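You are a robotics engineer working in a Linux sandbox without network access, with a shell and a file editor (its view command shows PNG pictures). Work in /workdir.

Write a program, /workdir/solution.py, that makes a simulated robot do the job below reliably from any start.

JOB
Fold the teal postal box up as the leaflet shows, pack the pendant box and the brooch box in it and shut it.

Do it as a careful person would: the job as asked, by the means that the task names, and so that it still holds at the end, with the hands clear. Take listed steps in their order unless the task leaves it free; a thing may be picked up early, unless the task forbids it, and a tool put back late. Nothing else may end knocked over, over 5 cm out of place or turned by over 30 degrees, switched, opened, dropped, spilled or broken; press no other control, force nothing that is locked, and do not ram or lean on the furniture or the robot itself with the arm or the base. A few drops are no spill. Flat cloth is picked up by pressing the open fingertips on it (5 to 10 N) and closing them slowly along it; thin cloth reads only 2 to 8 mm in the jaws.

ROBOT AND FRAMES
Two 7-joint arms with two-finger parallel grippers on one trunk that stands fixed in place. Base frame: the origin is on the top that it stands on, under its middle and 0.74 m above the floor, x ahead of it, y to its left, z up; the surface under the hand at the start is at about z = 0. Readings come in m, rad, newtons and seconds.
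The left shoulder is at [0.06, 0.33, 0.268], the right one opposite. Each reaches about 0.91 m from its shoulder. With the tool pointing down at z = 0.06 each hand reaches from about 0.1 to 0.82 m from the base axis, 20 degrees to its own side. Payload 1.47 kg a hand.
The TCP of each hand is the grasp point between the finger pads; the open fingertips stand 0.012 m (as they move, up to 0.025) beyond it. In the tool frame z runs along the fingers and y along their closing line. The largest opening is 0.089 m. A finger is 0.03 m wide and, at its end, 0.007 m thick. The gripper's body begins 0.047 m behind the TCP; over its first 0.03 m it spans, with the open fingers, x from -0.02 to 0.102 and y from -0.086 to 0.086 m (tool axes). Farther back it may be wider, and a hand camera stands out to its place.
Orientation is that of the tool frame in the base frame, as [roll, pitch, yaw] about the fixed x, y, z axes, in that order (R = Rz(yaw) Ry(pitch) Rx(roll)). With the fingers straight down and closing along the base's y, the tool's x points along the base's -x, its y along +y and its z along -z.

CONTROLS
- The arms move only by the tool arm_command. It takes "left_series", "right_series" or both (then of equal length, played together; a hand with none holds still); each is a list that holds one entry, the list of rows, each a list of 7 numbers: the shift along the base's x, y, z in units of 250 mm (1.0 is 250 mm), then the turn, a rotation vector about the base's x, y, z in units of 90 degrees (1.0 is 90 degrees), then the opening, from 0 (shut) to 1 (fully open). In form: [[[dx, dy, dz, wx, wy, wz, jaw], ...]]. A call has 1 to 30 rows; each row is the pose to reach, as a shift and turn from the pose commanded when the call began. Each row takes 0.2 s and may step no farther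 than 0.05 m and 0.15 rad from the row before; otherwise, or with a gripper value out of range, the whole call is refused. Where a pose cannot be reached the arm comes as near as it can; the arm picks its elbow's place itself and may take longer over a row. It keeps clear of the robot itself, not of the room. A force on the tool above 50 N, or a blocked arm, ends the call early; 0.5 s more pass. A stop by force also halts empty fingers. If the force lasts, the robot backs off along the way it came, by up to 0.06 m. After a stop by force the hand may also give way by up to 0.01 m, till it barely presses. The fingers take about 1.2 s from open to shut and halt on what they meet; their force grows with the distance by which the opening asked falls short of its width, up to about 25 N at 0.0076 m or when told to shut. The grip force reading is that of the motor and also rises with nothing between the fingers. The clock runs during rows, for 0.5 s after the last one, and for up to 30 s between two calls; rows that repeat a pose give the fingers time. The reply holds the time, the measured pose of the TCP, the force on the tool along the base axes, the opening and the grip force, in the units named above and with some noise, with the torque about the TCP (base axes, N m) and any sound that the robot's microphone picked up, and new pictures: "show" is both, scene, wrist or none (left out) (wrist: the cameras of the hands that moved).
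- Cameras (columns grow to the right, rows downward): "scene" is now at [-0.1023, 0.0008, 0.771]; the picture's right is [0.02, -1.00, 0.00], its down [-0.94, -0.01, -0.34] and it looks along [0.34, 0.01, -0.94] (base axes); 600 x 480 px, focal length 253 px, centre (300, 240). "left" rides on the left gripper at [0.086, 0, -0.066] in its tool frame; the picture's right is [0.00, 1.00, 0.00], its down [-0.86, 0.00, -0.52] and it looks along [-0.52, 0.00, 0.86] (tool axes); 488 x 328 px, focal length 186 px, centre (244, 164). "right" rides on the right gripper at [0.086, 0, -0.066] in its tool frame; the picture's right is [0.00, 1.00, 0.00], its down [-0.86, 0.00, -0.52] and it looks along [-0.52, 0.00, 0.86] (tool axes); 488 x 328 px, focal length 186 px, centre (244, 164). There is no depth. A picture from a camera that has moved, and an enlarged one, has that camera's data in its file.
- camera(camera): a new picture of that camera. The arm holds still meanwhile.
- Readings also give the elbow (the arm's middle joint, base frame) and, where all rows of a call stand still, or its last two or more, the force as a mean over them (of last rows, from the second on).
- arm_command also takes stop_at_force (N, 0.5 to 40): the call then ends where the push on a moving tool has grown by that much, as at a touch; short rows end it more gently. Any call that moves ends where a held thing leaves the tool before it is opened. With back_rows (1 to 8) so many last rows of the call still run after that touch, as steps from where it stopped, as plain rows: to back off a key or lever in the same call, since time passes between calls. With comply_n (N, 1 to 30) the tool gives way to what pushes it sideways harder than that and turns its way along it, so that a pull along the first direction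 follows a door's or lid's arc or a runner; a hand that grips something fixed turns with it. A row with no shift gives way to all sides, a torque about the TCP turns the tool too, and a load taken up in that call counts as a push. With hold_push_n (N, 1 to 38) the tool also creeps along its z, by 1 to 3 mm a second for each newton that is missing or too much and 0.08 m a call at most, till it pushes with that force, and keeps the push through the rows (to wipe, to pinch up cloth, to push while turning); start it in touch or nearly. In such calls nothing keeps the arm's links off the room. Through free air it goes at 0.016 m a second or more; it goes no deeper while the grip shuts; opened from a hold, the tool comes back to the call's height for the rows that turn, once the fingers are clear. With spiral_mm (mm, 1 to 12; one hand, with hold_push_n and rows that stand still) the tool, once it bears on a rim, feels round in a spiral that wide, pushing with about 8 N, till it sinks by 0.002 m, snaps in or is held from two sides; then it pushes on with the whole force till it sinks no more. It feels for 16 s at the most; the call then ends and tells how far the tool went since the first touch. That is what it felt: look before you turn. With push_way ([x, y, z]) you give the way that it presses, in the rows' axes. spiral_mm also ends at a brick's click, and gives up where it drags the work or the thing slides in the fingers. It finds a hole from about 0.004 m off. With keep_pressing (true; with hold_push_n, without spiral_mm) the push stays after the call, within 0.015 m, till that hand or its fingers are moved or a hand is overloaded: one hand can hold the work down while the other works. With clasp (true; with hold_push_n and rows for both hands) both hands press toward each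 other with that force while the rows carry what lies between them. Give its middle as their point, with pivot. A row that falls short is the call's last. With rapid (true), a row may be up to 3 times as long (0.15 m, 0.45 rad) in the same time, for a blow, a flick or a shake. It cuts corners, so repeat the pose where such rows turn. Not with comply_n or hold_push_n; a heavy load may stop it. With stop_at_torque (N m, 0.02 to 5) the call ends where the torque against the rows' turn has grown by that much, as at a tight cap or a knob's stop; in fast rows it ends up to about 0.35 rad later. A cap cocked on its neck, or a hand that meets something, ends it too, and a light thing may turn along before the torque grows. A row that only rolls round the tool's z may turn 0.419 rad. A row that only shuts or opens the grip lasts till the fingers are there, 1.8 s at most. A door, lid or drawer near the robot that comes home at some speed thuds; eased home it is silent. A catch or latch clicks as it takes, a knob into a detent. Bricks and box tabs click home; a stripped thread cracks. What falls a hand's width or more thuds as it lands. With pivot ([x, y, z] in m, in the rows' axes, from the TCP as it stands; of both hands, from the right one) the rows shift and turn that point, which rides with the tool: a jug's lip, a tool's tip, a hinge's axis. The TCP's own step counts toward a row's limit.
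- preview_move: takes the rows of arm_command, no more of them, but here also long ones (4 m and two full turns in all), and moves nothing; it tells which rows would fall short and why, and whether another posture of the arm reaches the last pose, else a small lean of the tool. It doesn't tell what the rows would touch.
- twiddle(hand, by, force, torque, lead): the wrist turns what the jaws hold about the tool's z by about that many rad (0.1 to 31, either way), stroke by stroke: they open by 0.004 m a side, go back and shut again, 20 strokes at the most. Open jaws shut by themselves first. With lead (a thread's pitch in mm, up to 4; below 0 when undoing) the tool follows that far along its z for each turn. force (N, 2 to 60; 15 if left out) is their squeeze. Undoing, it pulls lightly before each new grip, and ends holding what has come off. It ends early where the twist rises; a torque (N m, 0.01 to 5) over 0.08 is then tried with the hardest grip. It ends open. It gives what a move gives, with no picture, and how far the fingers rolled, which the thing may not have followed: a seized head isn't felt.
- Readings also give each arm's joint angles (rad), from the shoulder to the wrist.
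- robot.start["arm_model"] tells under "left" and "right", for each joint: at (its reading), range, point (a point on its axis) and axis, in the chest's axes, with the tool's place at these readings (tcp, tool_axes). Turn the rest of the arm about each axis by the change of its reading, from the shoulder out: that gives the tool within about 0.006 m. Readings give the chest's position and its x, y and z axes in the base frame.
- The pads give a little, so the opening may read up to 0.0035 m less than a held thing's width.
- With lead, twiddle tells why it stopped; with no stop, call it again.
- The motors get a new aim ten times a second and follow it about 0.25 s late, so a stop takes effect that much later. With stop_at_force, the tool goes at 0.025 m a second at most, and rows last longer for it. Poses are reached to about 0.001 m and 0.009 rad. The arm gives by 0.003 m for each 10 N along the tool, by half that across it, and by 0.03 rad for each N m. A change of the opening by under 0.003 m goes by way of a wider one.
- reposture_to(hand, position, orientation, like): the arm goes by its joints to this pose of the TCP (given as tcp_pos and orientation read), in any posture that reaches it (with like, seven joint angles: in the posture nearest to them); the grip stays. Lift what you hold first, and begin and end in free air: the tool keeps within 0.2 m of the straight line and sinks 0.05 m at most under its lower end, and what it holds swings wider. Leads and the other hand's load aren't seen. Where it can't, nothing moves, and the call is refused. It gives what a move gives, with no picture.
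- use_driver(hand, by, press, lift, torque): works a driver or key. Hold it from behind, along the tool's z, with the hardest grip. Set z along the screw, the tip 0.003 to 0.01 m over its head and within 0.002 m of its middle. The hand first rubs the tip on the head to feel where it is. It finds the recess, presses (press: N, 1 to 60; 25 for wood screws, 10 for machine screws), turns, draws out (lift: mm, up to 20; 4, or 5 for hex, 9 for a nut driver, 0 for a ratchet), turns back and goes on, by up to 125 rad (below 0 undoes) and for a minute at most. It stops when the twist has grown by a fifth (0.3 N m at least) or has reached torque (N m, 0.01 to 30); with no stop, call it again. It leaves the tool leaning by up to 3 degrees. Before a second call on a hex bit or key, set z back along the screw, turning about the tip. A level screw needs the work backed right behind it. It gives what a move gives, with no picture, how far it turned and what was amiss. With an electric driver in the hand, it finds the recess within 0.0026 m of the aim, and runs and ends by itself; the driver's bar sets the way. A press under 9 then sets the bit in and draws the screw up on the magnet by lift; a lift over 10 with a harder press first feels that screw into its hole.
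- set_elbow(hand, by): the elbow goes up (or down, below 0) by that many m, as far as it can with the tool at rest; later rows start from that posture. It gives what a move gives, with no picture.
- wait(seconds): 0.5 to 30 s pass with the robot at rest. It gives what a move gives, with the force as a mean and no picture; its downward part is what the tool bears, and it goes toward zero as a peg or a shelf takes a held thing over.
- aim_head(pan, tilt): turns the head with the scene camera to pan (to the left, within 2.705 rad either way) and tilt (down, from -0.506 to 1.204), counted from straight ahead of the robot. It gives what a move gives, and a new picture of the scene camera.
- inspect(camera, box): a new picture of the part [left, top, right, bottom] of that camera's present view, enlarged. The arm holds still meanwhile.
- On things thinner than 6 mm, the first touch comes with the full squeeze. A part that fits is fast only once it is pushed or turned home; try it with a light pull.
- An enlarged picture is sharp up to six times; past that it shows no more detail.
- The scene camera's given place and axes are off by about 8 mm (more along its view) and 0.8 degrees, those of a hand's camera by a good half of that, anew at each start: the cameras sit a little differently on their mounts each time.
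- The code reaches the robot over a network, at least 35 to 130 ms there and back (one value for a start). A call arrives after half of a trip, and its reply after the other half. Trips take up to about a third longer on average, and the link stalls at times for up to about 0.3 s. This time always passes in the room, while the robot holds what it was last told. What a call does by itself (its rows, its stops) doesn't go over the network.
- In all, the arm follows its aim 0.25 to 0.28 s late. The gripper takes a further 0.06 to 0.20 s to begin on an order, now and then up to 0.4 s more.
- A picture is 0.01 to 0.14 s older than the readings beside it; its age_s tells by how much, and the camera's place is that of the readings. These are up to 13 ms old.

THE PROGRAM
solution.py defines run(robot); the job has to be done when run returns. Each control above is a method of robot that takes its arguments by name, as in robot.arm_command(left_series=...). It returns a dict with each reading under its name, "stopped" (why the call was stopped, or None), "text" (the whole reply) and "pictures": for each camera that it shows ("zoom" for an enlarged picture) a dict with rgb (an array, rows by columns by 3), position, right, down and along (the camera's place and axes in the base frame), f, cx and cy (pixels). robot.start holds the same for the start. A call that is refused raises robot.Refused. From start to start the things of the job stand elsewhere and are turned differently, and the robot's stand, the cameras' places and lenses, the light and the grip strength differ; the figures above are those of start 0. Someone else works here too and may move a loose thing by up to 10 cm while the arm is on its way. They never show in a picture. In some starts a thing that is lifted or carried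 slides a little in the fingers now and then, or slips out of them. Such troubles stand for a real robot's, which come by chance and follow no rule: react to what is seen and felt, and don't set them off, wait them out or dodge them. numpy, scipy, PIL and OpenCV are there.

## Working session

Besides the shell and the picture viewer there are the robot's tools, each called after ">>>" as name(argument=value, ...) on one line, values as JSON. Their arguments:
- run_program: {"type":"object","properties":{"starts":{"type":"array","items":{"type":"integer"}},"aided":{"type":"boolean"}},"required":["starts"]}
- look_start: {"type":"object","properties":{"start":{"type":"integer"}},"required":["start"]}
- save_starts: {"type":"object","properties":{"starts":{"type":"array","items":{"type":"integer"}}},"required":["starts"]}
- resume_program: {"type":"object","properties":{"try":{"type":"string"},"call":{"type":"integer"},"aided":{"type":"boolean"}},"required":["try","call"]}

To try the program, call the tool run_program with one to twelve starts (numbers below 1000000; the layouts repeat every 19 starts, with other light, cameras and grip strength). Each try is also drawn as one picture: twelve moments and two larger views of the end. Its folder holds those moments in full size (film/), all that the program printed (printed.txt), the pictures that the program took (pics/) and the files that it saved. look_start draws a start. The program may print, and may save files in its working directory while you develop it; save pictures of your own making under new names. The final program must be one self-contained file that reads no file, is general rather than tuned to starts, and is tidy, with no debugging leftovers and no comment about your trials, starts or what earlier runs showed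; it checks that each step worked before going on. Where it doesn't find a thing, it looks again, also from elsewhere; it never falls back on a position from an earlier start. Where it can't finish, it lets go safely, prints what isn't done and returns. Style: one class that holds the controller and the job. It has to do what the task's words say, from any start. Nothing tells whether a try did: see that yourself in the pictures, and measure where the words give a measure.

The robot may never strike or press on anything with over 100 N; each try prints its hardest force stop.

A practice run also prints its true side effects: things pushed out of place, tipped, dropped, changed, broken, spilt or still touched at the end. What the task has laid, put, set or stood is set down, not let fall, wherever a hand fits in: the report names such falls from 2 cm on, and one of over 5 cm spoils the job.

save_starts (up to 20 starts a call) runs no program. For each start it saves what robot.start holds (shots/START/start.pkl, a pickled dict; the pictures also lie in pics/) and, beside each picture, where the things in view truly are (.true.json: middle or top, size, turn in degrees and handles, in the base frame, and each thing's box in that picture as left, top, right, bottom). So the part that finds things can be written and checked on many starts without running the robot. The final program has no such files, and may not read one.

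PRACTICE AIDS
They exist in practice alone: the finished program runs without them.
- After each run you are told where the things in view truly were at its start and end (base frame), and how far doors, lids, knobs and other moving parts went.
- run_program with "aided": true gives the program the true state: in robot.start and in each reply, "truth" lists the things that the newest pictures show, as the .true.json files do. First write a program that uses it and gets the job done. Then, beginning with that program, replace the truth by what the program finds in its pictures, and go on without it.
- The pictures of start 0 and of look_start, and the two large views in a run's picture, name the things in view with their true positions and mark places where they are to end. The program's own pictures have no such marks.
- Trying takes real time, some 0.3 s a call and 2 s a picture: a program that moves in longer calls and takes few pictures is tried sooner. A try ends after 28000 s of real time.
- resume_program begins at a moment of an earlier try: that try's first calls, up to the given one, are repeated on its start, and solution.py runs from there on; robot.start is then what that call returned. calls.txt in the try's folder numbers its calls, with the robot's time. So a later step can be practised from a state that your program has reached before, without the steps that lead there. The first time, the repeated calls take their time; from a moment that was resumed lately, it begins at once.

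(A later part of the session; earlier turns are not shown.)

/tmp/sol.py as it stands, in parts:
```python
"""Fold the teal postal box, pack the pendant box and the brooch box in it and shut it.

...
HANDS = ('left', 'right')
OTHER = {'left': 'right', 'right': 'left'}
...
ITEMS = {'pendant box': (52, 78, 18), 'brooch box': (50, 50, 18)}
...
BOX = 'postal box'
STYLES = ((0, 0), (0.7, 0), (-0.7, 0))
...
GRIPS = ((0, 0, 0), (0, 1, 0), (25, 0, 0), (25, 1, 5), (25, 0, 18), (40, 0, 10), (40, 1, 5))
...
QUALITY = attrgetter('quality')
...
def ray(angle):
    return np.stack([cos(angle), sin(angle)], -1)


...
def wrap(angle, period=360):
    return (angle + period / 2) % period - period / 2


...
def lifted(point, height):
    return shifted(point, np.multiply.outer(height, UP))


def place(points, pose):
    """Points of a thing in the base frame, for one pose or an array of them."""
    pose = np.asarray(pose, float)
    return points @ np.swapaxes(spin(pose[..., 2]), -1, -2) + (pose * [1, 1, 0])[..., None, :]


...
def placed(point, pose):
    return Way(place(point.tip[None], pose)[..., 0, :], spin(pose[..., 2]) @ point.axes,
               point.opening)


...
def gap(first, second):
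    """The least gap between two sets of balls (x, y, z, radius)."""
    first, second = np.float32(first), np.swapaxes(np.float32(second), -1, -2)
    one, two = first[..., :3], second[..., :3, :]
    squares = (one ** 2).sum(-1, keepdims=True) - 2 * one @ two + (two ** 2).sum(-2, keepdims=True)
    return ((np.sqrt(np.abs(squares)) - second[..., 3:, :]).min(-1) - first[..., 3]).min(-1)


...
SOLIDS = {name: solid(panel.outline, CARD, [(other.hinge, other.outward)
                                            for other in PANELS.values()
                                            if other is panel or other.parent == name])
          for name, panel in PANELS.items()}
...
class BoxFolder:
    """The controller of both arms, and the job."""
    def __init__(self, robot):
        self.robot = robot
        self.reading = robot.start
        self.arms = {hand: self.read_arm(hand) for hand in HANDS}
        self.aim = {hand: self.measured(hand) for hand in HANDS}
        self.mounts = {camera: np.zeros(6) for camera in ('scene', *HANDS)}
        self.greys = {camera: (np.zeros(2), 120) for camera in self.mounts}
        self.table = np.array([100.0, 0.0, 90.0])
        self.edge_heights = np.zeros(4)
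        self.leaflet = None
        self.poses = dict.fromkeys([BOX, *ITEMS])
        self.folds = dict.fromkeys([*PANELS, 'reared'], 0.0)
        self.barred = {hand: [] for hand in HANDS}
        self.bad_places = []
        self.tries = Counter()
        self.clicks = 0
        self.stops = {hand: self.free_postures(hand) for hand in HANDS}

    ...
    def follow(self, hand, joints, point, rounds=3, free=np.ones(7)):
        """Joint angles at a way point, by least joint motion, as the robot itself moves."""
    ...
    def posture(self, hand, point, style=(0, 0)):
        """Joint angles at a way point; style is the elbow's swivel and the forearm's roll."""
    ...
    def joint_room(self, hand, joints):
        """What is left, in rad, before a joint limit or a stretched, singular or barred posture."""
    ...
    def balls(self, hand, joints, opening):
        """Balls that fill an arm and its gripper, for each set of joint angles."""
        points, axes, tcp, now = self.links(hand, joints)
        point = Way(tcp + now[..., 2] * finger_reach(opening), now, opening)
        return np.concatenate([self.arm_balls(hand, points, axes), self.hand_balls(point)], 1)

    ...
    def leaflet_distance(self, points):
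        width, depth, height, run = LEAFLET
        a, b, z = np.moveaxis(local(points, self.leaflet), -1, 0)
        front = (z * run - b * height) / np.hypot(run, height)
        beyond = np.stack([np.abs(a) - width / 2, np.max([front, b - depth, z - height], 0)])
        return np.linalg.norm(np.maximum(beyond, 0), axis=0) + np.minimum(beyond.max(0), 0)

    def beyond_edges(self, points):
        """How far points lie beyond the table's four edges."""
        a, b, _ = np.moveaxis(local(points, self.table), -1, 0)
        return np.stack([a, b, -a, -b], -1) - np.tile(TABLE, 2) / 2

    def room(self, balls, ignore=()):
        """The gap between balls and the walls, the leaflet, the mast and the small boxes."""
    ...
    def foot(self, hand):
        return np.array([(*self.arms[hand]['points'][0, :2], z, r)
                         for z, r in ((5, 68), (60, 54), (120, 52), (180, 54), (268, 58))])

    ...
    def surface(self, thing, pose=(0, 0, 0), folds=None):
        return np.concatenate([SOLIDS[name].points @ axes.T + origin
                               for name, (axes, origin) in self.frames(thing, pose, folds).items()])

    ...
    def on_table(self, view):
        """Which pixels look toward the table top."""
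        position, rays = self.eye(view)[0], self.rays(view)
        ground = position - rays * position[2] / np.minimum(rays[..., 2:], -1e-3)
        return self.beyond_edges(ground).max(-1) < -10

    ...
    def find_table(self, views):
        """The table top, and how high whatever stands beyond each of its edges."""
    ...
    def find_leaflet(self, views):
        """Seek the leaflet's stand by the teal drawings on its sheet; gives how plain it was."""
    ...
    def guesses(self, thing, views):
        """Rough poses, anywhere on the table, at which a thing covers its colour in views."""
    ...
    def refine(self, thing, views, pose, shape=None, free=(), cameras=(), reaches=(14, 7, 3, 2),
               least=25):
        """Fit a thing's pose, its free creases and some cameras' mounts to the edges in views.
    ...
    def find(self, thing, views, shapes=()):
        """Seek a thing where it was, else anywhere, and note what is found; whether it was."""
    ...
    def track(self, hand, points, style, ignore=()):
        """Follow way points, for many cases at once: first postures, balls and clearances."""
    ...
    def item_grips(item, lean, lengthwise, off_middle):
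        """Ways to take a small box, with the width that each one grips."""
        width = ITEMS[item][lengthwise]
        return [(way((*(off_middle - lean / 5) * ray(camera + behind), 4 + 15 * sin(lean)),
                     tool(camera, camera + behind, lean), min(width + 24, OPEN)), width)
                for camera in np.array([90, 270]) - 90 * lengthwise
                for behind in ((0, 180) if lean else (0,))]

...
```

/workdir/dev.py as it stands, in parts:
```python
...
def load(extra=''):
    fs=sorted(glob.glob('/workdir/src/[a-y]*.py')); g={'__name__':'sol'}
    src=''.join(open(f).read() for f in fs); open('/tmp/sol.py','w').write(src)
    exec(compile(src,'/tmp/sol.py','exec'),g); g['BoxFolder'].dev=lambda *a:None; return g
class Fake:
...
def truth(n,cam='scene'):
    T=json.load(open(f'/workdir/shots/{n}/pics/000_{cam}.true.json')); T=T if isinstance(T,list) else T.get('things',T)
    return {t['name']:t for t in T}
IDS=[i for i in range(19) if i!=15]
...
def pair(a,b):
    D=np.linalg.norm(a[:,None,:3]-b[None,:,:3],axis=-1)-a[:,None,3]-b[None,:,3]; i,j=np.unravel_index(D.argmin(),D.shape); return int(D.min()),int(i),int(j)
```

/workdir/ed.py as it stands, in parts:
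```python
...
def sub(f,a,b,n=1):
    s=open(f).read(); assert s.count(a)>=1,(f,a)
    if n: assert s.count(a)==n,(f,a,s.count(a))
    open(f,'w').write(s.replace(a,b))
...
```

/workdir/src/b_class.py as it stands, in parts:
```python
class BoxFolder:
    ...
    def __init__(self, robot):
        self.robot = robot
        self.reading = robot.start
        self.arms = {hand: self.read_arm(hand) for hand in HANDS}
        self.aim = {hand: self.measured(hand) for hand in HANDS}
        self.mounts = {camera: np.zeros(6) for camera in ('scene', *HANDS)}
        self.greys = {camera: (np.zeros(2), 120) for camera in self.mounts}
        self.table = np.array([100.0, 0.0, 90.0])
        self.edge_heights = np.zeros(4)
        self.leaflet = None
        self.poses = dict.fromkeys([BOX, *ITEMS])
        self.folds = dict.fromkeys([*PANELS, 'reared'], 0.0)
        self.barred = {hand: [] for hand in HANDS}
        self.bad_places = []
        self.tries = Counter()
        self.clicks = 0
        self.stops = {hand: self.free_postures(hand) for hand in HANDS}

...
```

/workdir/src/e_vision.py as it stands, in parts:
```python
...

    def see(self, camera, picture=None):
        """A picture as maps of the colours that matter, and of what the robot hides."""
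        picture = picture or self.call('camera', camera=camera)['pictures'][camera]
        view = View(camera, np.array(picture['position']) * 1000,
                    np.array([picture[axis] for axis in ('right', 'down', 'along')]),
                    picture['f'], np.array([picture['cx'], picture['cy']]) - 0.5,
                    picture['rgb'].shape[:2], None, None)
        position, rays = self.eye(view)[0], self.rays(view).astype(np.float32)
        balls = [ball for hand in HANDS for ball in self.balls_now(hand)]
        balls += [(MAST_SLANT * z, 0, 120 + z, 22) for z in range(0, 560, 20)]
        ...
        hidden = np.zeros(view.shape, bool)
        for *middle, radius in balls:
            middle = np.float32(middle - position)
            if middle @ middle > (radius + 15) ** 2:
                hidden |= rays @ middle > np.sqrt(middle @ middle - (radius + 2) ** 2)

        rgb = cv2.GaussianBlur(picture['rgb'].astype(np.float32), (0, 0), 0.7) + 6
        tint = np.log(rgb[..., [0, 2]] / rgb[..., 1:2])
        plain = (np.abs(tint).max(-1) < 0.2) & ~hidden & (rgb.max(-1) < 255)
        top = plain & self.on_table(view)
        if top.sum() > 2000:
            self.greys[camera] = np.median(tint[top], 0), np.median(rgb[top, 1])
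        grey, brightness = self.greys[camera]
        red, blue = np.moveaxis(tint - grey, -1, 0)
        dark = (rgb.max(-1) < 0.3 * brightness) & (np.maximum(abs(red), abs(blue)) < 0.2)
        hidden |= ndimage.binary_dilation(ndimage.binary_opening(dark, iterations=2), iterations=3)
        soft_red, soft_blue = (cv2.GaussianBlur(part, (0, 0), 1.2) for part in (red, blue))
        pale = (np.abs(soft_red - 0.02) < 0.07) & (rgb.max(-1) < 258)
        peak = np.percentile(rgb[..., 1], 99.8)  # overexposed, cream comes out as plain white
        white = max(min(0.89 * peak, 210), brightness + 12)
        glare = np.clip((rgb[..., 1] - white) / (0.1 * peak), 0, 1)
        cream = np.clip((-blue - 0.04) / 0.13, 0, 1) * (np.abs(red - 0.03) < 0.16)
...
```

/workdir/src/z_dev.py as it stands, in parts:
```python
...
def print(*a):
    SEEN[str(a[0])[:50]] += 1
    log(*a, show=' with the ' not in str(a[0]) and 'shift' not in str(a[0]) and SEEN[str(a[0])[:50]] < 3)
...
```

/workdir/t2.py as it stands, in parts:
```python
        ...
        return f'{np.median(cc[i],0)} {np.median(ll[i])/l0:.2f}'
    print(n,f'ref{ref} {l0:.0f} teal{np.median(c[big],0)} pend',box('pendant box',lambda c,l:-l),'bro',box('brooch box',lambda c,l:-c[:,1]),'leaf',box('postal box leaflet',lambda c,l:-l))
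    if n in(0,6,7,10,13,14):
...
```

View /workdir/pics/a.png

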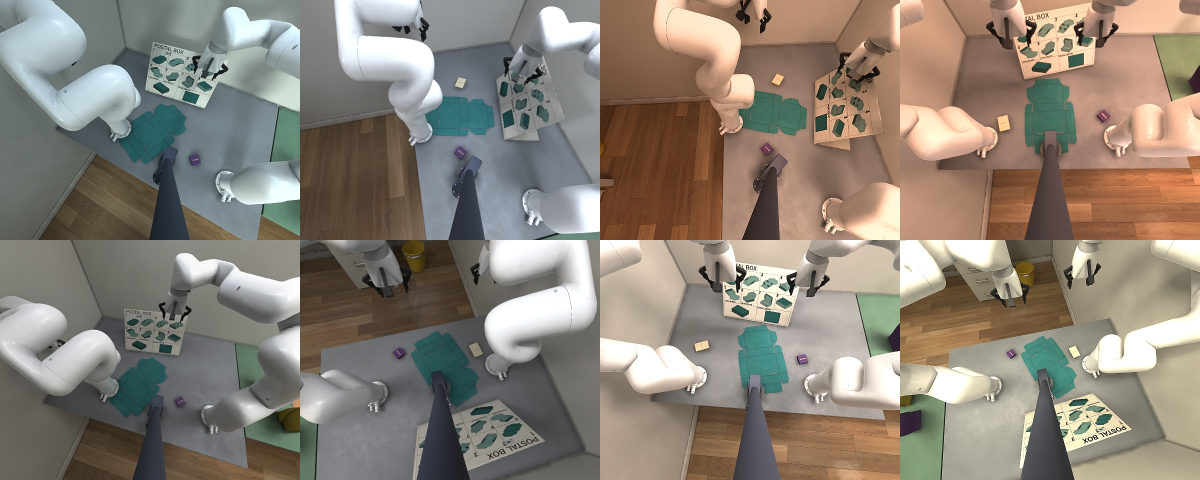

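```bash
cd /workdir && export OMP_NUM_THREADS=1 && cat ed.py && python - <<'EOF'
from ed import *
sub(E,"""        plain = (np.abs(tint).max(-1) < 0.2) & ~hidden & (rgb.max(-1) < 255)
        top = plain & self.on_table(view)
        if top.sum() > 2000:
            self.greys[camera] = np.median(tint[top], 0), np.median(rgb[top, 1])
        grey, brightness = self.greys[camera]
""","""        top = self.on_table(view) & ~hidden & (rgb.max(-1) < 255)
        grey, brightness = self.balance(camera, tint[top], rgb[top, 1])
""")
sub(E,"""    def see(self, camera, picture=None):
""","""    def balance(self, camera, tints, levels):
        \"\"\"The tint and the brightness that a camera gives the grey table top.\"\"\"
        grey, brightness = self.greys.get(camera, (np.zeros(2), 120))
        for window in (0.2,) if camera in self.greys else (0.36, 0.28, 0.2):
            plain = np.abs(tints - grey).max(-1) < window
            if plain.sum() > 2000:
                grey, brightness = np.median(tints[plain], 0), np.median(levels[plain])
                self.greys[camera] = grey, brightness
        return grey, brightness

    def see(self, camera, picture=None):
""")
sub(B,"""        self.greys = {camera: (np.zeros(2), 120) for camera in self.mounts}
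""","""        self.greys = {}
""")
EOF
cat t35.py; cat t5.py; cat old/draw_out.py; cat t27.py; cat all27.sh
```

```text
"edit helpers"
def sub(f,a,b,n=1):
    s=open(f).read(); assert s.count(a)>=1,(f,a)
    if n: assert s.count(a)==n,(f,a,s.count(a))
    open(f,'w').write(s.replace(a,b))
def cut(f,a,b,new):
    s=open(f).read(); i=s.index(a); j=s.index(b,i) if b else len(s); open(f,'w').write(s[:i]+new+s[j:])
A,B,C,D,E,F,G,H,I,Z=[f'/workdir/src/{n}.py' for n in 'a_head b_class c_arms d_shape e_vision f_motion g_plan h_tasks i_job z_dev'.split()]
"graspability map"
from dev import *; import cv2
S=load(); globals().update({k:v for k,v in S.items() if not k.startswith('__')})
W=pickle.load(open('worlds.pkl','rb')); ims=[]
for n in map(int,sys.argv[2:]):
    g=BoxFolder(Fake(n)); g.__dict__.update(W[n]); item='brooch box'
    xs,ys=np.arange(-100,620,20),np.arange(-560,640,20); rng=np.random.default_rng(0)
    P=np.array([(x,y,0.) for x in xs for y in ys]); free=g.box_room(g.rim(item),P,ITEMS)>0; share=np.zeros(len(P))
    for yaw in (0,22,45,67):
        P[:,2]=yaw; ok=np.zeros(len(P),bool)
        for kind,st,hand in itertools.product(GRIPS,STYLES,HANDS):
            for grip,w in g.item_grips(item,*kind):
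                i=np.flatnonzero(free&~ok)
                ok[i]=g.track(hand,[placed(p,P[i]) for p in (lifted(grip,95),grip)],st,ITEMS)[2].min(1)>=5
        share+=ok/4
    im=np.where(free[:,None],np.c_[255*(1-share),255*share,0*share],60).reshape(len(xs),len(ys),3)[::-1,::-1]
    im=cv2.resize(im.astype(np.uint8),None,fx=10,fy=10,interpolation=0)
    for m in W:
        if {0:(0,2,5,9,16),3:(3,6,14)}.get(n,(1,4,7,8,10,11,12,13,17,18)).count(m):
            for it in ITEMS:
                p=W[m]['poses'][it]; cv2.circle(im,(int((ys[-1]-p[1])/2+5),int((xs[-1]-p[0])/2+5)),3,(0,0,255),-1)
    ims.append(im)
sheet(ims,2,sys.argv[1])
"offline kinematic dry run of the planner"
from dev import *; import sys,traceback
from scipy.spatial.transform import Rotation as Rot
S=load(); W=pickle.load(open('worlds.pkl','rb')); B=S['BoxFolder']; HANDS=S['HANDS']; OTHER=S['OTHER']
class Dry(B):
    worst=(99,); task='start'
    def setq(s,h,q):
        _,_,t,a=s.links(h,q[None]); s.reading=dict(s.reading); s.reading[h+'_joint angles']=list(q); s.reading[h+'_tcp_pos']=t[0]/1000
        s.reading[h+'_orientation']=Rot.from_matrix(a[0]).as_euler('xyz'); s.reading[h+'_gripper_width']=s.aim[h].opening/1000
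    def call(s,c,**k):
        s.n+=1
        if c=='reposture_to': s.setq(k['hand'],np.array(k['like']))
        return {'stopped':None,'text':''}
    def move(s,h,path,step=40,swing=7,**k):
        q=s.joints(h); s.n+=1
        for p in S['spaced']([s.aim[h],*path],60,15)[1:]:
            q,ok=s.follow(h,q,S['Way'](p.tip[None],p.axes[None],p.opening))
            b=s.balls(h,q,p.opening); I=list(S['ITEMS']); o=s.balls_now(OTHER[h]); gp=S['gap']
            c=dict(room=s.room(b[:,4:],I)[0],own=s.clearance(h,b,I)[0]+5,other=min(gp(b[0,4:17],o[4:]),gp(b[0,17:],o[4:17])),hands=gp(b[0,17:],o[17:])+12,joint=s.joint_room(h,q)[0]*100 if ok[0] else -1)
            k=min(c,key=c.get)
            if c[k]<s.worst[0]: s.worst=(c[k],k,h,q[0],p.tip,s.task,np.argmin([s.room(x[None],I) for x in b[0,4:]])+4)
        s.aim[h]=path[-1]; s.setq(h,q[0])
    def look(s,thing=0,shapes=(),cameras=0):
        if shapes: s.folds=dict(shapes[-1])
        return 0
    def pinch(s,*a): pass
    def carry(s,h,grip,leg,flat):
        r=super().carry(h,grip,leg,flat)
        if r and flat: print('~',end='')
        return r
    def transfer(s,*a):
        r=super().transfer(*a); print('T' if r else 'x',end=''); return r
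    def find(s,*a,**k): return None
    def check_on(s,*a): pass
    def see(s,*a): return None
    def hold(s,h,path,*a,**k): s.go(h,path)
    def bite(s,h,e,o,c,f): s.go(h,[S['touching'](e,o,S['tool'](c),25)]); return 0,0,0
    def force(s,h): return np.array([0,-5,0])
    def perform(s,t,p):
        o=p.option; d=lambda w:(int(np.degrees(np.arctan2(w.axes[1,0],w.axes[0,0]))),int(np.degrees(np.arccos(-w.axes[2,2].clip(-1,1)))))
        if V: print(f'{time.time()-s.t0:4.0f}s',d(o.path[0]),o.hold and (d(o.hold[1]),o.hold[1].tip[:2]),[round(q[2],1) for q in p.postures.values()],end=' ')
        s.task=t.name; super().perform(t,p); s.task='after '+t.name
        if s.worst[0]<4: print('      !!',*s.worst); s.worst=(99,)
V='-v' in sys.argv
if not V:
    import builtins
    S['print']=lambda *a,**k: None if ' with the ' in str(a[0]) else builtins.print(' >',a[-1],end='') if 'shift' in a[0] else builtins.print(*a,**k)
for n in [int(a) for a in sys.argv[1:] if a!='-v'] or IDS:
    Dry.n=0; g=Dry(Fake(n)); g.t0=time.time(); g.__dict__.update(W[n]); print('==',n,g.pose,end='')
    try:
        g.rest()
        g.clear_table(); print(' items',[g.poses[i].round() for i in S['ITEMS']],end='')
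        st=list(g.steps().values())
        while st: g.work_through(st); st.pop(0)
        print('   DONE',g.n,f'{time.time()-g.t0:.0f}s')
    except S['Setback'] as e: print('   FAILED',e,f'{time.time()-g.t0:.0f}s')
    sys.stdout.flush()
    def draw_out(self, item):
        """Press on a small box that no hand can grip, and drag it to where it has more room."""
        start, half = self.poses[item], np.divide(ITEMS[item], (2, 2, 1))
        pulls = 110 * np.c_[ray(BEARINGS), 0 * BEARINGS]
        box = cKDTree(self.surface(BOX, self.pose)[:, :2])
        space = np.minimum(self.box_room(self.rim(item), start + pulls, [item]),
                           box.query((start + pulls)[:, :2])[0] + 20)
        spots = np.array(list(itertools.product((0, -1, 1), (0, -1, 1), [1]))) * (half - (13, 13, 0))
        presses = [touching(spot, UP, tool(camera, camera + behind, lean), 8)
                   for lean in (0, 20, 35, 50) for spot in place(spots, start)
                   for camera in range(0, 360, 30) for behind in (0, 180)]
        tips, axes, _ = map(np.array, zip(*presses))
        for pull, hand, style in itertools.product(pulls[np.argsort(-space)[:3]], HANDS, STYLES):
            path = [Way(tips + share * pull - back * axes[..., 2], axes, 8)
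                    for share, back in ((0, 80), (0, 0), (0.5, 0), (1, 0), (1, 80))]
            first, balls, room = self.track(hand, path, style, [item])
            room = np.minimum(room.min(1), 15)
            for i in np.argsort(-room, kind='stable')[:3]:
                print('   draw', hand, style, pull, room[i], presses[i].tip, presses[i].axes[:, 2], presses[i].axes[:, 0])
                if room[i] > 2 and self.approach({hand: first[i]}, balls[i]):
                    return self.drag(item, hand, [Way(point.tip[i], axes[i], 8) for point in path])

    def drag(self, item, hand, path):
        try:
            self.move(hand, path[:1], rest=2)
            self.move(hand, [lifted(path[1], 3)], 5, stop_at_force=10)
            press = {'hold_push_n': 8, 'push_way': [0, 0, -1]}
            self.move(hand, path[1:2], rest=3, **press)
            self.move(hand, path[2:4], 8, **press)
        finally:
            now = self.measured(hand)
            self.move(hand, [Way(now.tip - 80 * now.axes[:, 2], now.axes, 30)], 15)
            self.look(item)

"regression of small-box finds"
from t26 import *
out=[]
for d in sorted(glob.glob('runs/082*')+glob.glob('runs/075*'))[int(sys.argv[1])::2]:
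    run=d[5:]; g=BoxFolder(Fake(int(run.split('start')[1])%19)); M=pictures(run); K=sorted(M)
    for keep,thing,cams,shapes in states(run):
        if thing==BOX or keep['count']<5 or thing not in keep['truth']: continue
        restore(g,S,keep); i=K.index(keep['count']); Q=[]; g.dev=lambda t,f:Q.append(f)
        g.find(thing,[g.see(c,pic(M[k])) for c,k in zip(cams,K[i-len(cams)+1:i+1])]); f=Q[0]; t=keep['truth'][thing]
        e=(np.nan,np.nan) if f.pose is None else (np.hypot(*(f.pose[:2]-np.array(t['centre'][:2])*1000)),abs(wrap(f.pose[2]-t['yaw'],90)))
        print(run,keep['count'],thing[0],cams[0][0],'%.2f %.1f %.1f'%(f.quality,*e),flush=True)
export OMP_NUM_THREADS=1; (python t27.py 0 > /tmp/c0.txt & python t27.py 1 > /tmp/c1.txt; wait); cat /tmp/c0.txt /tmp/c1.txt > /tmp/c.txt
python - <<'EOT'
import numpy as np
R=[l.split() for l in open('/tmp/c.txt')]
for it in 'pb':
  for scene in (0,1):
    D=np.array([[float(x) for x in r[4:]] for r in R if r[2]==it and (r[3]=='s')==scene])
    print(it,'scene' if scene else 'hand',len(D),'q',np.percentile(D[:,0],(0,5,20,50)).round(2),'err',np.nanpercentile(D[:,1],(50,90,100)).round(1),'yaw',np.nanpercentile(D[:,2],(50,90,100)).round(1))
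EOT
awk '$5<0.58 || $6>6' /tmp/c.txt | tr '\n' ';'
```

```bash
cd /workdir && export OMP_NUM_THREADS=1 && cat > t42.py <<'EOF'
"start-picture pipeline against truth; optional synthetic cast (argv: part, castsize)"
from dev import *; import cv2,os
S=load(); globals().update({k:v for k,v in S.items() if not k.startswith('__')})
W=pickle.load(open('worlds.pkl','rb'))
LB={1:(-192,30,95),10:(-248,31,93),11:(-262,38,98),12:(-203,-48,89),13:(-177,-66,93),17:(-204,70,92),18:(-189,-41,98),4:(-238,1,86),7:(-225,-69,93),8:(-236,38,74)}
ids=sorted(map(int,os.listdir('shots')))[int(sys.argv[1])::2]; size=float(sys.argv[2])
if len(sys.argv)>3: ids=list(map(int,sys.argv[3:]))
elif size: ids=[i for i in ids if i not in (516,570002)][::2]
for n in ids:
    r=Fake(n); T=truth(n); g=BoxFolder(r); rng=np.random.default_rng(n); a=rng.uniform(0,360); cast=size*ray(a)
    def tinted(p): return {**p,'rgb':np.clip(p['rgb']*np.exp(np.r_[cast[0],0,cast[1]]-cast.sum()/3),0,255).astype(np.uint8)}
    p=tinted(r.start['pictures']['scene'])
    if n%19 in LB: T['postal box leaflet']=dict(centre=np.array(LB[n%19][:2])/1000,yaw=LB[n%19][2])
    for _ in range(2):
        v=g.see('scene',p); g.find_table([v])
    fits=[g.refine(BOX,[v],pose) for pose in g.guesses(BOX,[v])]
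    if fits: g.refine(BOX,[v],max(fits,key=QUALITY).pose,cameras=['scene'])
    g.find(BOX,[v])
    def err(k,pose,per=360):
        if pose is None or k not in T: return np.full(3,np.nan if k in T else 0)
        d=pose-np.r_[np.array(T[k]['centre'][:2])*1000,T[k]['yaw']]; d[2]=wrap(d[2],per); return d
    e=err('teal postal box',g.pose); sc=g.find_leaflet([v])
    lf=None if g.leaflet is None else g.leaflet+np.r_[ray(g.leaflet[2]+90)*96.5,0]
    for it in ITEMS: g.find(it,[v])
    N=lambda d:np.linalg.norm(d*[1,1,2])
    dt=g.table-W[n%19]['table']; dt[2]=wrap(dt[2],180)
    E=[N(e),N(dt),N(err('postal box leaflet',lf)),*(N(err(it,g.poses[it],90)) for it in ITEMS)]
    wb=[]
    for h in HANDS:
        g.see(h,tinted(r.start['pictures'][h])); wb.append(np.abs(g.greys[h][0]-cast).max() if h in g.greys else -1)
    bad=not (np.array(E)<[30,60,50,30,30]).all() or max(wb)>.17 or sorted(g.edge_heights)!=sorted(W[n%19]['edge_heights'])
    print('BAD' if bad else 'ok',n,n%19,'a%d'%a,np.round(g.greys['scene'][0]*100-cast*100),'box,table,leaf,p,b',np.round(E),g.edge_heights//1000,'s%.2f'%sc,'wb %.2f %.2f'%tuple(wb),flush=True)
EOF
(python t42.py 0 0 > /tmp/d0.txt 2>&1 & python t42.py 1 0 > /tmp/d1.txt 2>&1; wait); cat /tmp/d0.txt /tmp/d1.txt | grep -c ^ok; grep -hv ^ok /tmp/d0.txt /tmp/d1.txt; grep -h " 516 \| 570002 " /tmp/d?.txt
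```

```text
Still running in the background as job /tmp/bash_jobs.1000/d2dae6bcbcea (pid 2692).
```

```bash
cd /workdir && cat > t43.py <<'EOF'
"Monte Carlo: small boxes moved 4..10 cm from their start; which cannot be gripped, and which extra kinds would help"
from dev import *
S=load(); globals().update({k:v for k,v in S.items() if not k.startswith('__')})
W=pickle.load(open('worlds.pkl','rb')); rng=np.random.default_rng(0); left=[]; total=0
def can(g,item,P,kinds,styles=STYLES,top=95):
    ok=np.zeros(len(P),bool)
    for kind,st,hand in itertools.product(kinds,styles,HANDS):
        for grip,w in g.item_grips(item,*kind):
            i=np.flatnonzero(~ok)
            if len(i): ok[i]=g.track(hand,[placed(p,P[i]) for p in (lifted(grip,top),grip)],st,[item])[2].min(1)>=5
    return ok
if __name__=='__main__':
  for n in IDS:
    g=BoxFolder(Fake(n)); g.__dict__.update(W[n])
    for item in ITEMS:
        P=g.poses[item]+np.c_[rng.uniform(40,100,(200,1))*ray(rng.uniform(0,360,200)),rng.uniform(-25,25,200)]
        pts=place(SOLIDS[item].edges[:,:3],P)[...,:2]
        free=np.ones(len(P),bool)
        for c,r in (((0,0),50),(g.arms['left']['points'][0,:2],55),(g.arms['right']['points'][0,:2],55)): free&=np.linalg.norm(pts-c,axis=-1).min(1)>r
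        free&=(g.beyond_edges(place(SOLIDS[item].rim,P)).max((1,2))<0)&(g.leaflet_distance(place(SOLIDS[item].rim,P)).min(1)>0)
        free&=cKDTree(g.surface(BOX,g.pose)[:,:2]).query(pts)[0].min(1)>5
        P=P[free]; ok=can(g,item,P,GRIPS); total+=1
        if not ok.all(): print(n,item,g.poses[item].round(),len(P),'not graspable %.2f'%(1-ok.mean()),flush=True); left.append((n,item,P[~ok],1/len(P)))
  print('overall',sum(len(p)*w for _,_,p,w in left)/total); pickle.dump(left,open('hard.pkl','wb'))
EOF
cat /tmp/d0.txt /tmp/d1.txt | grep -c ^ok; grep -hv ^ok /tmp/d0.txt /tmp/d1.txt
```

```text
83
BAD 23 4 a249 [-8.  1.] box,table,leaf,p,b [ 3.  9.  6.  8. nan] [ 0.  3.  3. -1.] s0.42 wb 0.02 0.06
BAD 104 9 a301 [ 2. -5.] box,table,leaf,p,b [ 5. 16. 12. nan  6.] [ 3. -1.  0.  3.] s0.58 wb 0.07 0.05
BAD 117 3 a315 [-5.  2.] box,table,leaf,p,b [ 7.  4.  3. 11.  5.] [ 3. -1.  0.  3.] s0.53 wb 0.14 0.04
BAD 123 9 a245 [-1. -2.] box,table,leaf,p,b [ 2.  8.  7. nan  6.] [ 3. -1.  0.  3.] s0.72 wb 0.04 0.08
BAD 142 9 a8 [-2. -2.] box,table,leaf,p,b [12. 22.  8. nan 10.] [ 3. -1.  0.  3.] s0.56 wb 0.07 0.05
BAD 144 11 a285 [ 2. -1.] box,table,leaf,p,b [13. 24. 15. 12. 15.] [-1.  3.  3. -1.] s0.24 wb 0.02 0.04
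BAD 155 3 a112 [0. 1.] box,table,leaf,p,b [13. 19. 17. 14. 13.] [ 3. -1.  0.  3.] s0.61 wb 0.02 0.02
BAD 161 9 a168 [ 2. -3.] box,table,leaf,p,b [ 6.  0.  4. nan  6.] [ 3. -1.  0.  3.] s0.64 wb 0.04 0.04
BAD 535 3 a354 [-2.  1.] box,table,leaf,p,b [ 4.  8. 16. 11. nan] [ 3. -1.  0.  3.] s0.49 wb 0.02 0.01
BAD 9 9 a313 [ 3. -4.] box,table,leaf,p,b [ 7.  8.  5. nan  6.] [ 3. -1.  0.  3.] s0.57 wb 0.04 0.02
BAD 22 3 a131 [-1. -0.] box,table,leaf,p,b [19. 21. 11. 23. 18.] [ 3. -1.  0.  3.] s0.50 wb 0.07 0.06
BAD 28 9 a306 [ 7. -9.] box,table,leaf,p,b [16. 11.  8. nan 13.] [ 3. -1.  0.  3.] s0.60 wb 0.08 0.08
BAD 101 6 a339 [-1. -3.] box,table,leaf,p,b [ 7. 58.  8. 12.  9.] [ 3. -1.  0.  3.] s0.44 wb 0.03 0.08
BAD 112 17 a41 [-4.  4.] box,table,leaf,p,b [16. 14. 20. 15. nan] [ 0.  3.  3. -1.] s0.36 wb 0.02 0.03
BAD 120 6 a307 [ 0. -2.] box,table,leaf,p,b [16. 17. 19. 25. 14.] [ 3. -1.  0.  3.] s0.58 wb 0.06 0.08
BAD 124 10 a282 [-2. -3.] box,table,leaf,p,b [ 7. 11.  9.  7.  7.] [-1.  3.  3. -1.] s0.22 wb 0.04 0.04
BAD 128 14 a237 [-2. -5.] box,table,leaf,p,b [11. 32.  1. 13. nan] [ 3. -1.  0.  3.] s0.51 wb 0.02 0.03
BAD 139 6 a150 [ 1. -7.] box,table,leaf,p,b [16. 57. 17. 26. 10.] [ 3. -1.  0.  3.] s0.41 wb 0.06 0.07
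BAD 158 6 a348 [-2. -1.] box,table,leaf,p,b [ 5. 31.  6.  7.  4.] [ 3. -1.  0.  3.] s0.44 wb 0.02 0.03
```

```bash
cd /workdir && export OMP_NUM_THREADS=1 && cat > s42.py <<'EOF'
import re,sys,numpy as np,collections
L=[l for f in sys.argv[1:] for l in open(f) if l[:2] in('ok','BA')]
R=[]
for l in L:
    g,E,H=[np.array(list(map(float,x.split()))) for x in re.findall(r'\[(.*?)\]',l)]; w=l.split()
    R.append((int(w[1]),int(w[2]),g,E,tuple(sorted(H)),max(map(float,w[-2:])),l))
maj={k:collections.Counter(r[4] for r in R if r[1]==k).most_common(1)[0][0] for k in {r[1] for r in R}}
print(len(R),'items unseen:',collections.Counter((r[1],'pb'[i]) for r in R for i in (0,1) if np.isnan(r[3][3+i])))
for n,k,g,E,H,wb,l in R:
    if not (E[:3]<[35,65,50]).all() or (E[3:]>35).any() or H.count(3)!=maj[k].count(3) or wb>.17 or np.abs(g).max()>15: print(l[4:],end='')
EOF
python s42.py /tmp/d0.txt /tmp/d1.txt; grep -hv "^ok\|^BAD" /tmp/d?.txt | head -5; (python t42.py 0 0.27 > /tmp/e0.txt 2>&1 &) ; time python t43.py
```

```text
181 items unseen: Counter({(9, 'p'): 10, (14, 'b'): 3, (17, 'b'): 2, (4, 'b'): 1, (3, 'b'): 1})
 6 a193 [ 1. -5.] box,table,leaf,p,b [ 5. 27. 12.  4.  5.] [ 3. -1.  3.  3.] s0.53 wb 0.02 0.07
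5 6 a57 [1. 3.] box,table,leaf,p,b [ 7. 26. 10.  5. 10.] [ 3. -1.  3.  3.] s0.49 wb 0.02 0.03
36 3 a45 [-6.  8.] box,table,leaf,p,b [12.  8.  4. 16. 12.] [ 3. -1.  3.  3.] s0.48 wb 0.11 0.04
90022 3 a332 [ 1. -3.] box,table,leaf,p,b [ 7. 11.  2. 11.  6.] [ 3. -1.  3.  3.] s0.64 wb 0.07 0.07
70003 3 a186 [ 1. -6.] box,table,leaf,p,b [6. 6. 3. 9. 6.] [ 3. -1.  3.  3.] s0.40 wb 0.06 0.05
 3 a30 [ 3. -5.] box,table,leaf,p,b [ 8. 18.  2. 12.  7.] [ 3. -1.  3.  3.] s0.53 wb 0.02 0.06
16 3 a28 [ 22. -14.] box,table,leaf,p,b [ 6. 24. 20. 14.  3.] [ 3. -1.  3.  3.] s0.57 wb 0.01 0.02
1011 4 a102 [ 2. -2.] box,table,leaf,p,b [ 9. 18. nan  9.  9.] [ 0.  3.  3. -1.] s0.19 wb 0.02 0.01
70002 2 a299 [ 24. -14.] box,table,leaf,p,b [ 4. 25.  5.  6.  6.] [ 3. -1.  0.  3.] s0.54 wb 0.06 0.06
== 2 [137.4 -10.2 272.7]
 waiting_postures 119 173 

 transfer 105 173 
TT items [array([ 550.,  400., -135.]), array([ 250., -500.,   45.])]
0 pendant box [ 247.  327. -158.] 199 not graspable 0.01
0 brooch box [ 206. -262.  -75.] 176 not graspable 0.01
1 pendant box [  46. -183.  -55.] 153 not graspable 0.10
2 pendant box [139. 240. -75.] 134 not graspable 0.01
2 brooch box [ 175. -277.   39.] 163 not graspable 0.13
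3 brooch box [77. 84. 82.] 133 not graspable 0.03
4 pendant box [ 200. -292.  168.] 172 not graspable 0.03
4 brooch box [102. 219.  59.] 134 not graspable 0.04
5 brooch box [  54. -207.   90.] 151 not graspable 0.06
6 brooch box [203.   4. 125.] 161 not graspable 0.01
7 pendant box [ 167. -241.  100.] 101 not graspable 0.02
8 brooch box [220. 236.  -8.] 157 not graspable 0.01
9 pendant box [ 216.  430. -101.] 197 not graspable 0.01
9 brooch box [  92. -136.  133.] 195 not graspable 0.01
10 pendant box [ 135. -214. -114.] 110 not graspable 0.03
10 brooch box [196. 263.  97.] 184 not graspable 0.03
11 pendant box [ 187. -265.  161.] 166 not graspable 0.04
11 brooch box [ 12. 202. 109.] 180 not graspable 0.06
13 brooch box [  85.  215. -108.] 138 not graspable 0.06
14 brooch box [118.  -9. -78.] 150 not graspable 0.01
16 pendant box [159. 235. 171.] 143 not graspable 0.03
17 pendant box [  43. -206.  168.] 148 not graspable 0.06
17 brooch box [200. 361.  67.] 178 not graspable 0.04
18 pendant box [ 240. -261. -153.] 148 not graspable 0.01
overall 0.023408561960280492
real	0m22.144s
user	0m21.593s
sys	0m0.075s
```

```bash
cd /workdir && export OMP_NUM_THREADS=1 && cat > t44.py <<'EOF'
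from t43 import *
H=pickle.load(open('hard.pkl','rb'))
H+=[(1,'pendant box',np.array([(7,-259,-49.)]),0)]
G={}
for n,*_ in H:
    G[n]=BoxFolder(Fake(n)); G[n].__dict__.update(W[n])
res={}
ST=((0,0),(0.7,0),(-0.7,0))
for lean,lw,inset in itertools.product((0,12,25,40,55),(0,1),(20,7,-4)):
    row=[]
    for n,item,P,w in H:
        half=ITEMS[item][1-lw]/2
        row.append(can(G[n],item,P,[(lean,lw,half-inset)],ST))
    res[lean,lw,inset]=np.concatenate(row)
wt=np.concatenate([np.full(len(P),w) for _,_,P,w in H]); wt/=wt.sum()
for k,v in res.items(): print(k,'%.2f'%(v@wt),int(v[-1]),end=' | ')
allok=np.any(list(res.values()),0); print('\nany',allok@wt)
PP=np.concatenate([np.c_[np.full(len(P),n),np.full(len(P),it[0]=='p'),P] for n,it,P,_ in H])
sh=np.array([G[int(n)].arms['left']['points'][0,:2] for n in PP[:,0]])
d=np.c_[PP[:,2],np.abs(PP[:,3])]-sh; print(np.c_[PP,np.hypot(*d.T),np.degrees(np.arctan2(d[:,1],d[:,0]))][~allok].round()[::3])
pickle.dump((res,wt,PP),open('/tmp/res.pkl','wb'))
EOF
time python t44.py
```

```text
(0, 0, 20) 0.01 0 | (0, 0, 7) 0.02 0 | (0, 0, -4) 0.02 0 | (0, 1, 20) 0.01 0 | (0, 1, 7) 0.07 0 | (0, 1, -4) 0.10 0 | (12, 0, 20) 0.01 0 | (12, 0, 7) 0.02 0 | (12, 0, -4) 0.02 0 | (12, 1, 20) 0.07 0 | (12, 1, 7) 0.07 0 | (12, 1, -4) 0.05 0 | (25, 0, 20) 0.01 0 | (25, 0, 7) 0.05 0 | (25, 0, -4) 0.30 0 | (25, 1, 20) 0.01 0 | (25, 1, 7) 0.43 0 | (25, 1, -4) 0.63 0 | (40, 0, 20) 0.07 0 | (40, 0, 7) 0.22 0 | (40, 0, -4) 0.50 0 | (40, 1, 20) 0.04 0 | (40, 1, 7) 0.59 0 | (40, 1, -4) 0.67 0 | (55, 0, 20) 0.01 0 | (55, 0, 7) 0.05 0 | (55, 0, -4) 0.07 0 | (55, 1, 20) 0.00 0 | (55, 1, 7) 0.01 0 | (55, 1, -4) 0.01 0 | 
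any 0.9612205774470916
[[   1.    1.   -0. -257.  -48.   95. -130.]
 [   1.    1.   18. -252.  -42.   89. -118.]]
real	0m50.508s
user	0m50.195s
sys	0m0.036s
```

```bash
cd /workdir && export OMP_NUM_THREADS=1 && cat > t45.py <<'EOF'
from t43 import *
n=int(sys.argv[1]); item={'p':'pendant box','b':'brooch box'}[sys.argv[2]]; P=np.array([list(map(float,sys.argv[3:6]))])
g=BoxFolder(Fake(n)); g.__dict__.update(W[n]); out=[]
print(g.leaflet, g.arms['right']['range'].T)
for lean,lw,inset in itertools.product((0,12,25,32,40,50),(0,1),(7,-4)):
    half=ITEMS[item][1-lw]/2
    for hand,st in itertools.product(HANDS,((0,0),(.7,0),(-.7,0),(1.4,0),(-1.4,0))):
        for j,(grip,w) in enumerate(g.item_grips(item,lean,lw,half-inset)):
            q,ok=g.posture(hand,placed(lifted(grip,95),P),st); C={}
            for nm,p in (('up',lifted(grip,95)),('dn',grip)):
                q,f=g.follow(hand,q,placed(p,P)); b=g.balls(hand,q,p.opening); ft=g.foot(OTHER[hand])
                C.update({nm+' room':g.room(b[:,4:],[item])[0],nm+' own%s'%(pair(b[0,14:],b[0,:7])[1:],):gap(b[:,14:],b[:,:7])[0]-12,nm+' ofoot':min(gap(b[:,7:],ft)[0]-8,gap(b[:,17:21],ft)[0]-36,gap(b[:,21:],ft)[0]-22),
                   nm+' palm':(b[0,21:,2]-b[0,21:,3]).min()+15,nm+' joint':200*(g.joint_room(hand,q)[0]-.06) if ok[0] and f[0] else -999})
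            ks=sorted(C,key=C.get)[:3]; out.append((C[ks[0]],lean,lw,inset,hand,st[0],j,[(k,int(C[k])) for k in ks],q[0]))
for o in sorted(out,key=lambda o:-o[0])[:16]: print(*o[1:])
EOF
python t45.py 1 p 7 -259 -49; python s42.py /tmp/e0.txt
```

```text
[-95.6  35.3  94.2] [[-3.1 -2.  -3.1 -0.1 -3.1 -1.7 -3.1]
 [ 3.1  2.1  3.1  3.2  3.1  3.1  3.1]]
12 1 -4 left 0 2 [('dn ofoot', 2), ('dn room', 4), ('up ofoot', 5)] [ 1.8  0.6 -0.   2.  -0.3  0.5 -2. ]
12 1 -4 left 1.4 2 [('dn ofoot', 1), ('dn room', 4), ('up ofoot', 5)] [ 0.8  1.1  1.2  1.8 -1.4  1.2 -1.4]
12 1 -4 left 0.7 2 [('dn ofoot', 1), ('dn room', 4), ('up ofoot', 5)] [ 1.2  0.7  0.6  1.9 -0.8  0.7 -1.7]
40 1 -4 left 1.4 1 [('up ofoot', 1), ('dn ofoot', 5), ('dn room', 10)] [ 0.8  1.1  1.2  2.1 -1.9  1.3  2.1]
40 1 -4 left 0.7 1 [('up ofoot', 1), ('dn ofoot', 5), ('up room', 7)] [ 1.3  0.6  0.6  2.  -1.6  0.8  2.2]
12 1 -4 left -1.4 2 [('up room', -1), ('dn ofoot', 2), ('dn room', 4)] [ 2.8  1.2 -1.2  1.9  1.2  0.9 -2.9]
25 1 7 left 0.7 2 [('dn room', -5), ('dn ofoot', -2), ('up ofoot', 12)] [ 1.2  0.7  0.6  1.9 -1.2  0.7 -1.3]
25 1 7 left 1.4 2 [('dn room', -5), ('dn ofoot', -2), ('up ofoot', 12)] [ 0.8  1.1  1.2  1.9 -1.7  1.2 -1.3]
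25 1 7 left 0 2 [('dn room', -5), ('dn ofoot', -2), ('up room', 9)] [ 1.8  0.6 -0.1  2.  -0.8  0.4 -1.5]
25 1 7 right -0.7 2 [('dn room', -5), ('dn joint', 1), ('up room', 8)] [ 3.  -0.6 -1.   3.1 -0.7  1.   0.4]
50 1 7 left 1.4 1 [('dn room', -7), ('dn ofoot', -3), ('up ofoot', 10)] [ 0.9  1.1  1.2  2.1 -2.1  1.5  2.2]
50 1 7 left 0.7 1 [('up room', -7), ('dn room', -7), ('dn ofoot', -3)] [ 1.3  0.7  0.6  2.  -1.8  1.   2.4]
12 1 7 left -1.4 2 [('dn ofoot', -8), ('up ofoot', -4), ('up room', 2)] [ 2.7  1.2 -1.2  1.8  1.2  1.  -2.9]
12 1 7 left 0 2 [('dn ofoot', -8), ('up ofoot', -4), ('dn room', 10)] [ 1.7  0.6 -0.   1.9 -0.3  0.5 -2. ]
12 1 7 left 1.4 2 [('dn ofoot', -8), ('up ofoot', -4), ('dn room', 10)] [ 0.8  1.2  1.2  1.8 -1.4  1.2 -1.5]
40 1 7 left 1.4 1 [('up ofoot', -9), ('dn ofoot', -4), ('dn room', 16)] [ 0.8  1.1  1.2  2.  -2.   1.3  2.1]
9 items unseen: Counter()
```

View /workdir/runs/090_start514/film.png

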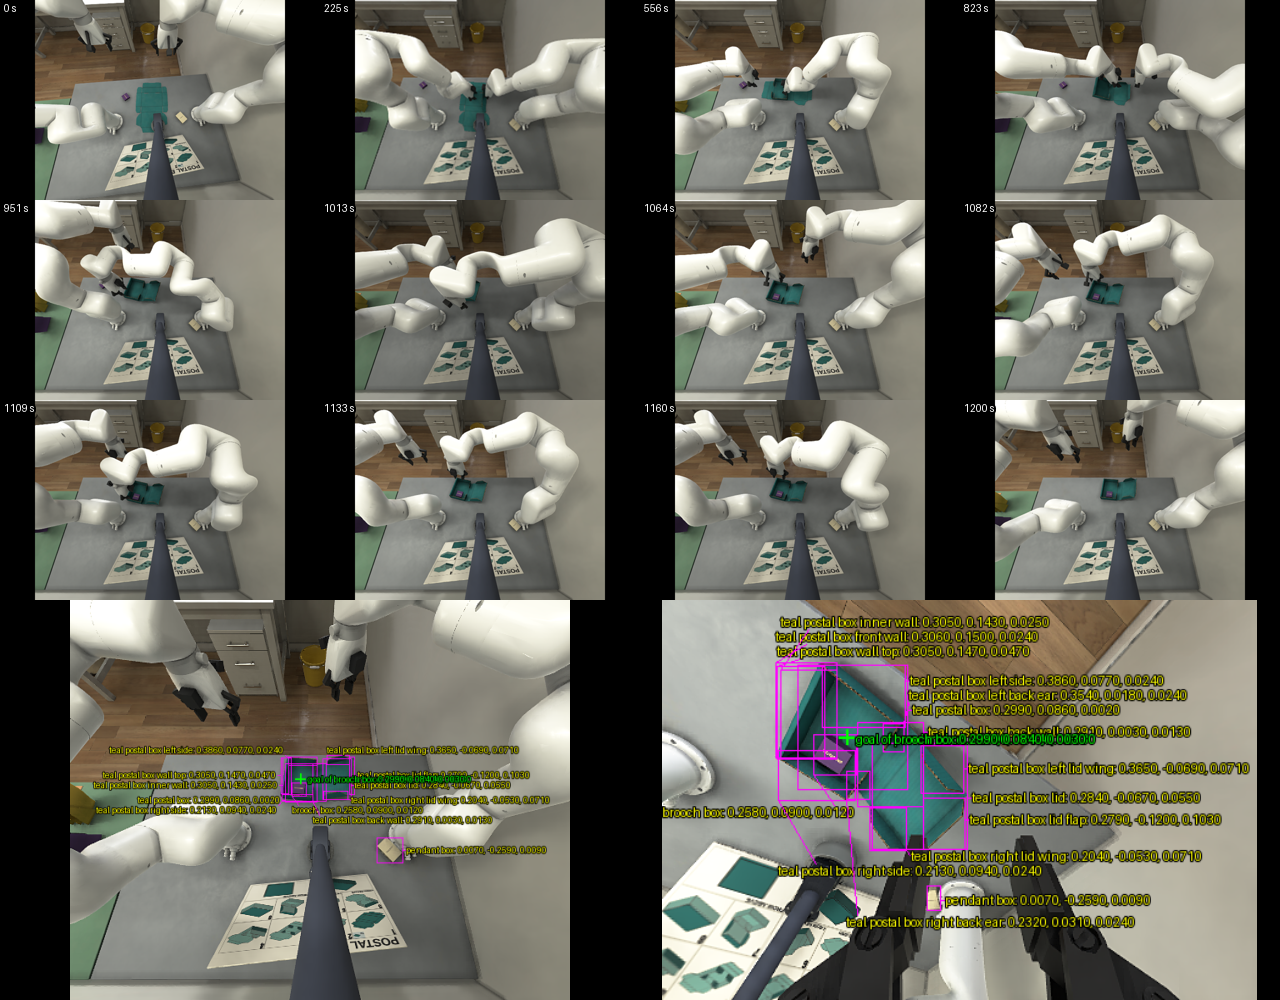

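```bash
cd /workdir && cat mkexp.py; sed -n 1,75p runs/090_start514/calls.txt | awk '{printf "%s %s %s; ",$1,$2,substr($4,1,3)}'; echo; ls runs/075_start26; grep -n "pendant" runs/075_start26/log.txt | head -8
```

```text
"mkexp.py RUN COUNT EXPFILE: solution.py = src + state at COUNT + experiment(g)"
from dev import *; import base64,zlib
run,count,exp=sys.argv[1],int(sys.argv[2]),sys.argv[3]
keep=[k for k,*_ in states(run) if k['count']<=count][-1]; keep.pop('truth'); keep.pop('reading'); print('state of call',keep['count'])
src=''.join(open(f).read() for f in sorted(glob.glob('/workdir/src/*.py')))
open('/workdir/solution.py','w').write(src+f'''
import base64,zlib
def angles(g,cams=('scene',)):
    T={{t['name'].replace('teal postal box','').strip().replace('lid ','') or BOX:t for c in cams for t in g.robot.camera(camera=c).get('truth') or []}}
    return T
def run(robot):
    class R:
        start=dict(robot.start,**pickle.loads({pickle.dumps({k:Fake(int(run.split('start')[1])%19).start[k] for k in ('arm_model','chest position')})!r}))
        def __getattr__(s,k): return getattr(robot,k)
    g=BoxFolder(R()); keep=pickle.loads(zlib.decompress({zlib.compress(pickle.dumps(keep))!r}))
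    g.__dict__.update(keep); g.aim={{h:Way(*w) for h,w in keep['aim'].items()}}
    experiment(g)
'''+open(exp).read())
1 1.1 aim; 2 23.4 rep; 3 25.6 rep; 4 27.8 rep; 5 30.0 rep; 6 30.1 cam; 7 32.4 rep; 8 34.4 rep; 9 35.2 rep; 10 35.3 cam; 11 37.6 rep; 12 39.8 rep; 13 41.9 rep; 14 42.8 rep; 15 42.8 cam; 16 44.9 rep; 17 46.9 rep; 18 47.7 rep; 19 47.8 cam; 20 49.8 rep; 21 51.2 rep; 22 52.6 rep; 23 54.0 rep; 24 55.6 rep; 25 57.3 rep; 26 59.3 rep; 27 59.4 cam; 28 60.4 rep; 29 62.7 rep; 30 65.0 rep; 31 65.1 cam; 32 66.0 rep; 33 68.4 rep; 34 70.8 rep; 35 73.1 rep; 36 74.2 rep; 37 74.3 cam; 38 75.8 rep; 39 77.7 rep; 40 79.6 rep; 41 80.7 rep; 42 80.8 cam; 43 87.3 cam; 44 92.0 rep; 45 93.0 rep; 46 97.3 rep; 47 98.3 rep; 48 101.7 rep; 49 103.7 rep; 50 105.1 rep; 51 107.2 rep; 52 108.0 rep; 53 109.8 arm; 54 110.0 cam; 55 110.9 arm; 56 115.5 arm; 57 116.9 arm; 58 118.1 arm; 59 119.9 arm; 60 121.4 arm; 61 121.5 cam; 62 121.8 cam; 63 122.9 cam; 64 124.0 cam; 65 125.0 cam; 66 127.9 rep; 67 129.7 rep; 68 130.5 rep; 69 131.5 arm; 70 131.6 cam; 71 132.5 arm; 72 137.1 arm; 73 139.0 arm; 74 143.6 arm; 75 145.0 arm; 
calls.txt
film.png
log.txt
printed.txt
solution.py
states.pkl
trace.txt
2:   [1] pendant q0.99 194,-242,100 err 26.5 -0.8 0.1
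7:   [37] pendant q0.99 168,-243,100 err 0.9 -1.7 -0.3
8:   [43] pendant q0.79 166,-243,99 err -1.2 -1.8 -0.9
9:   [49] pendant q0.62 72,-270,-74 err -2.7 -0.0 0.6
11:   [50] pendant q0.91 75,-271,-75 err 0.2 -0.9 0.2
12:  setback: no hand can take the pendant box where it is to go
13:   [51] pendant q0.87 76,-271,-75 err 1.0 -0.9 0.1
14:  setback: no hand can take the pendant box where it is to go
```

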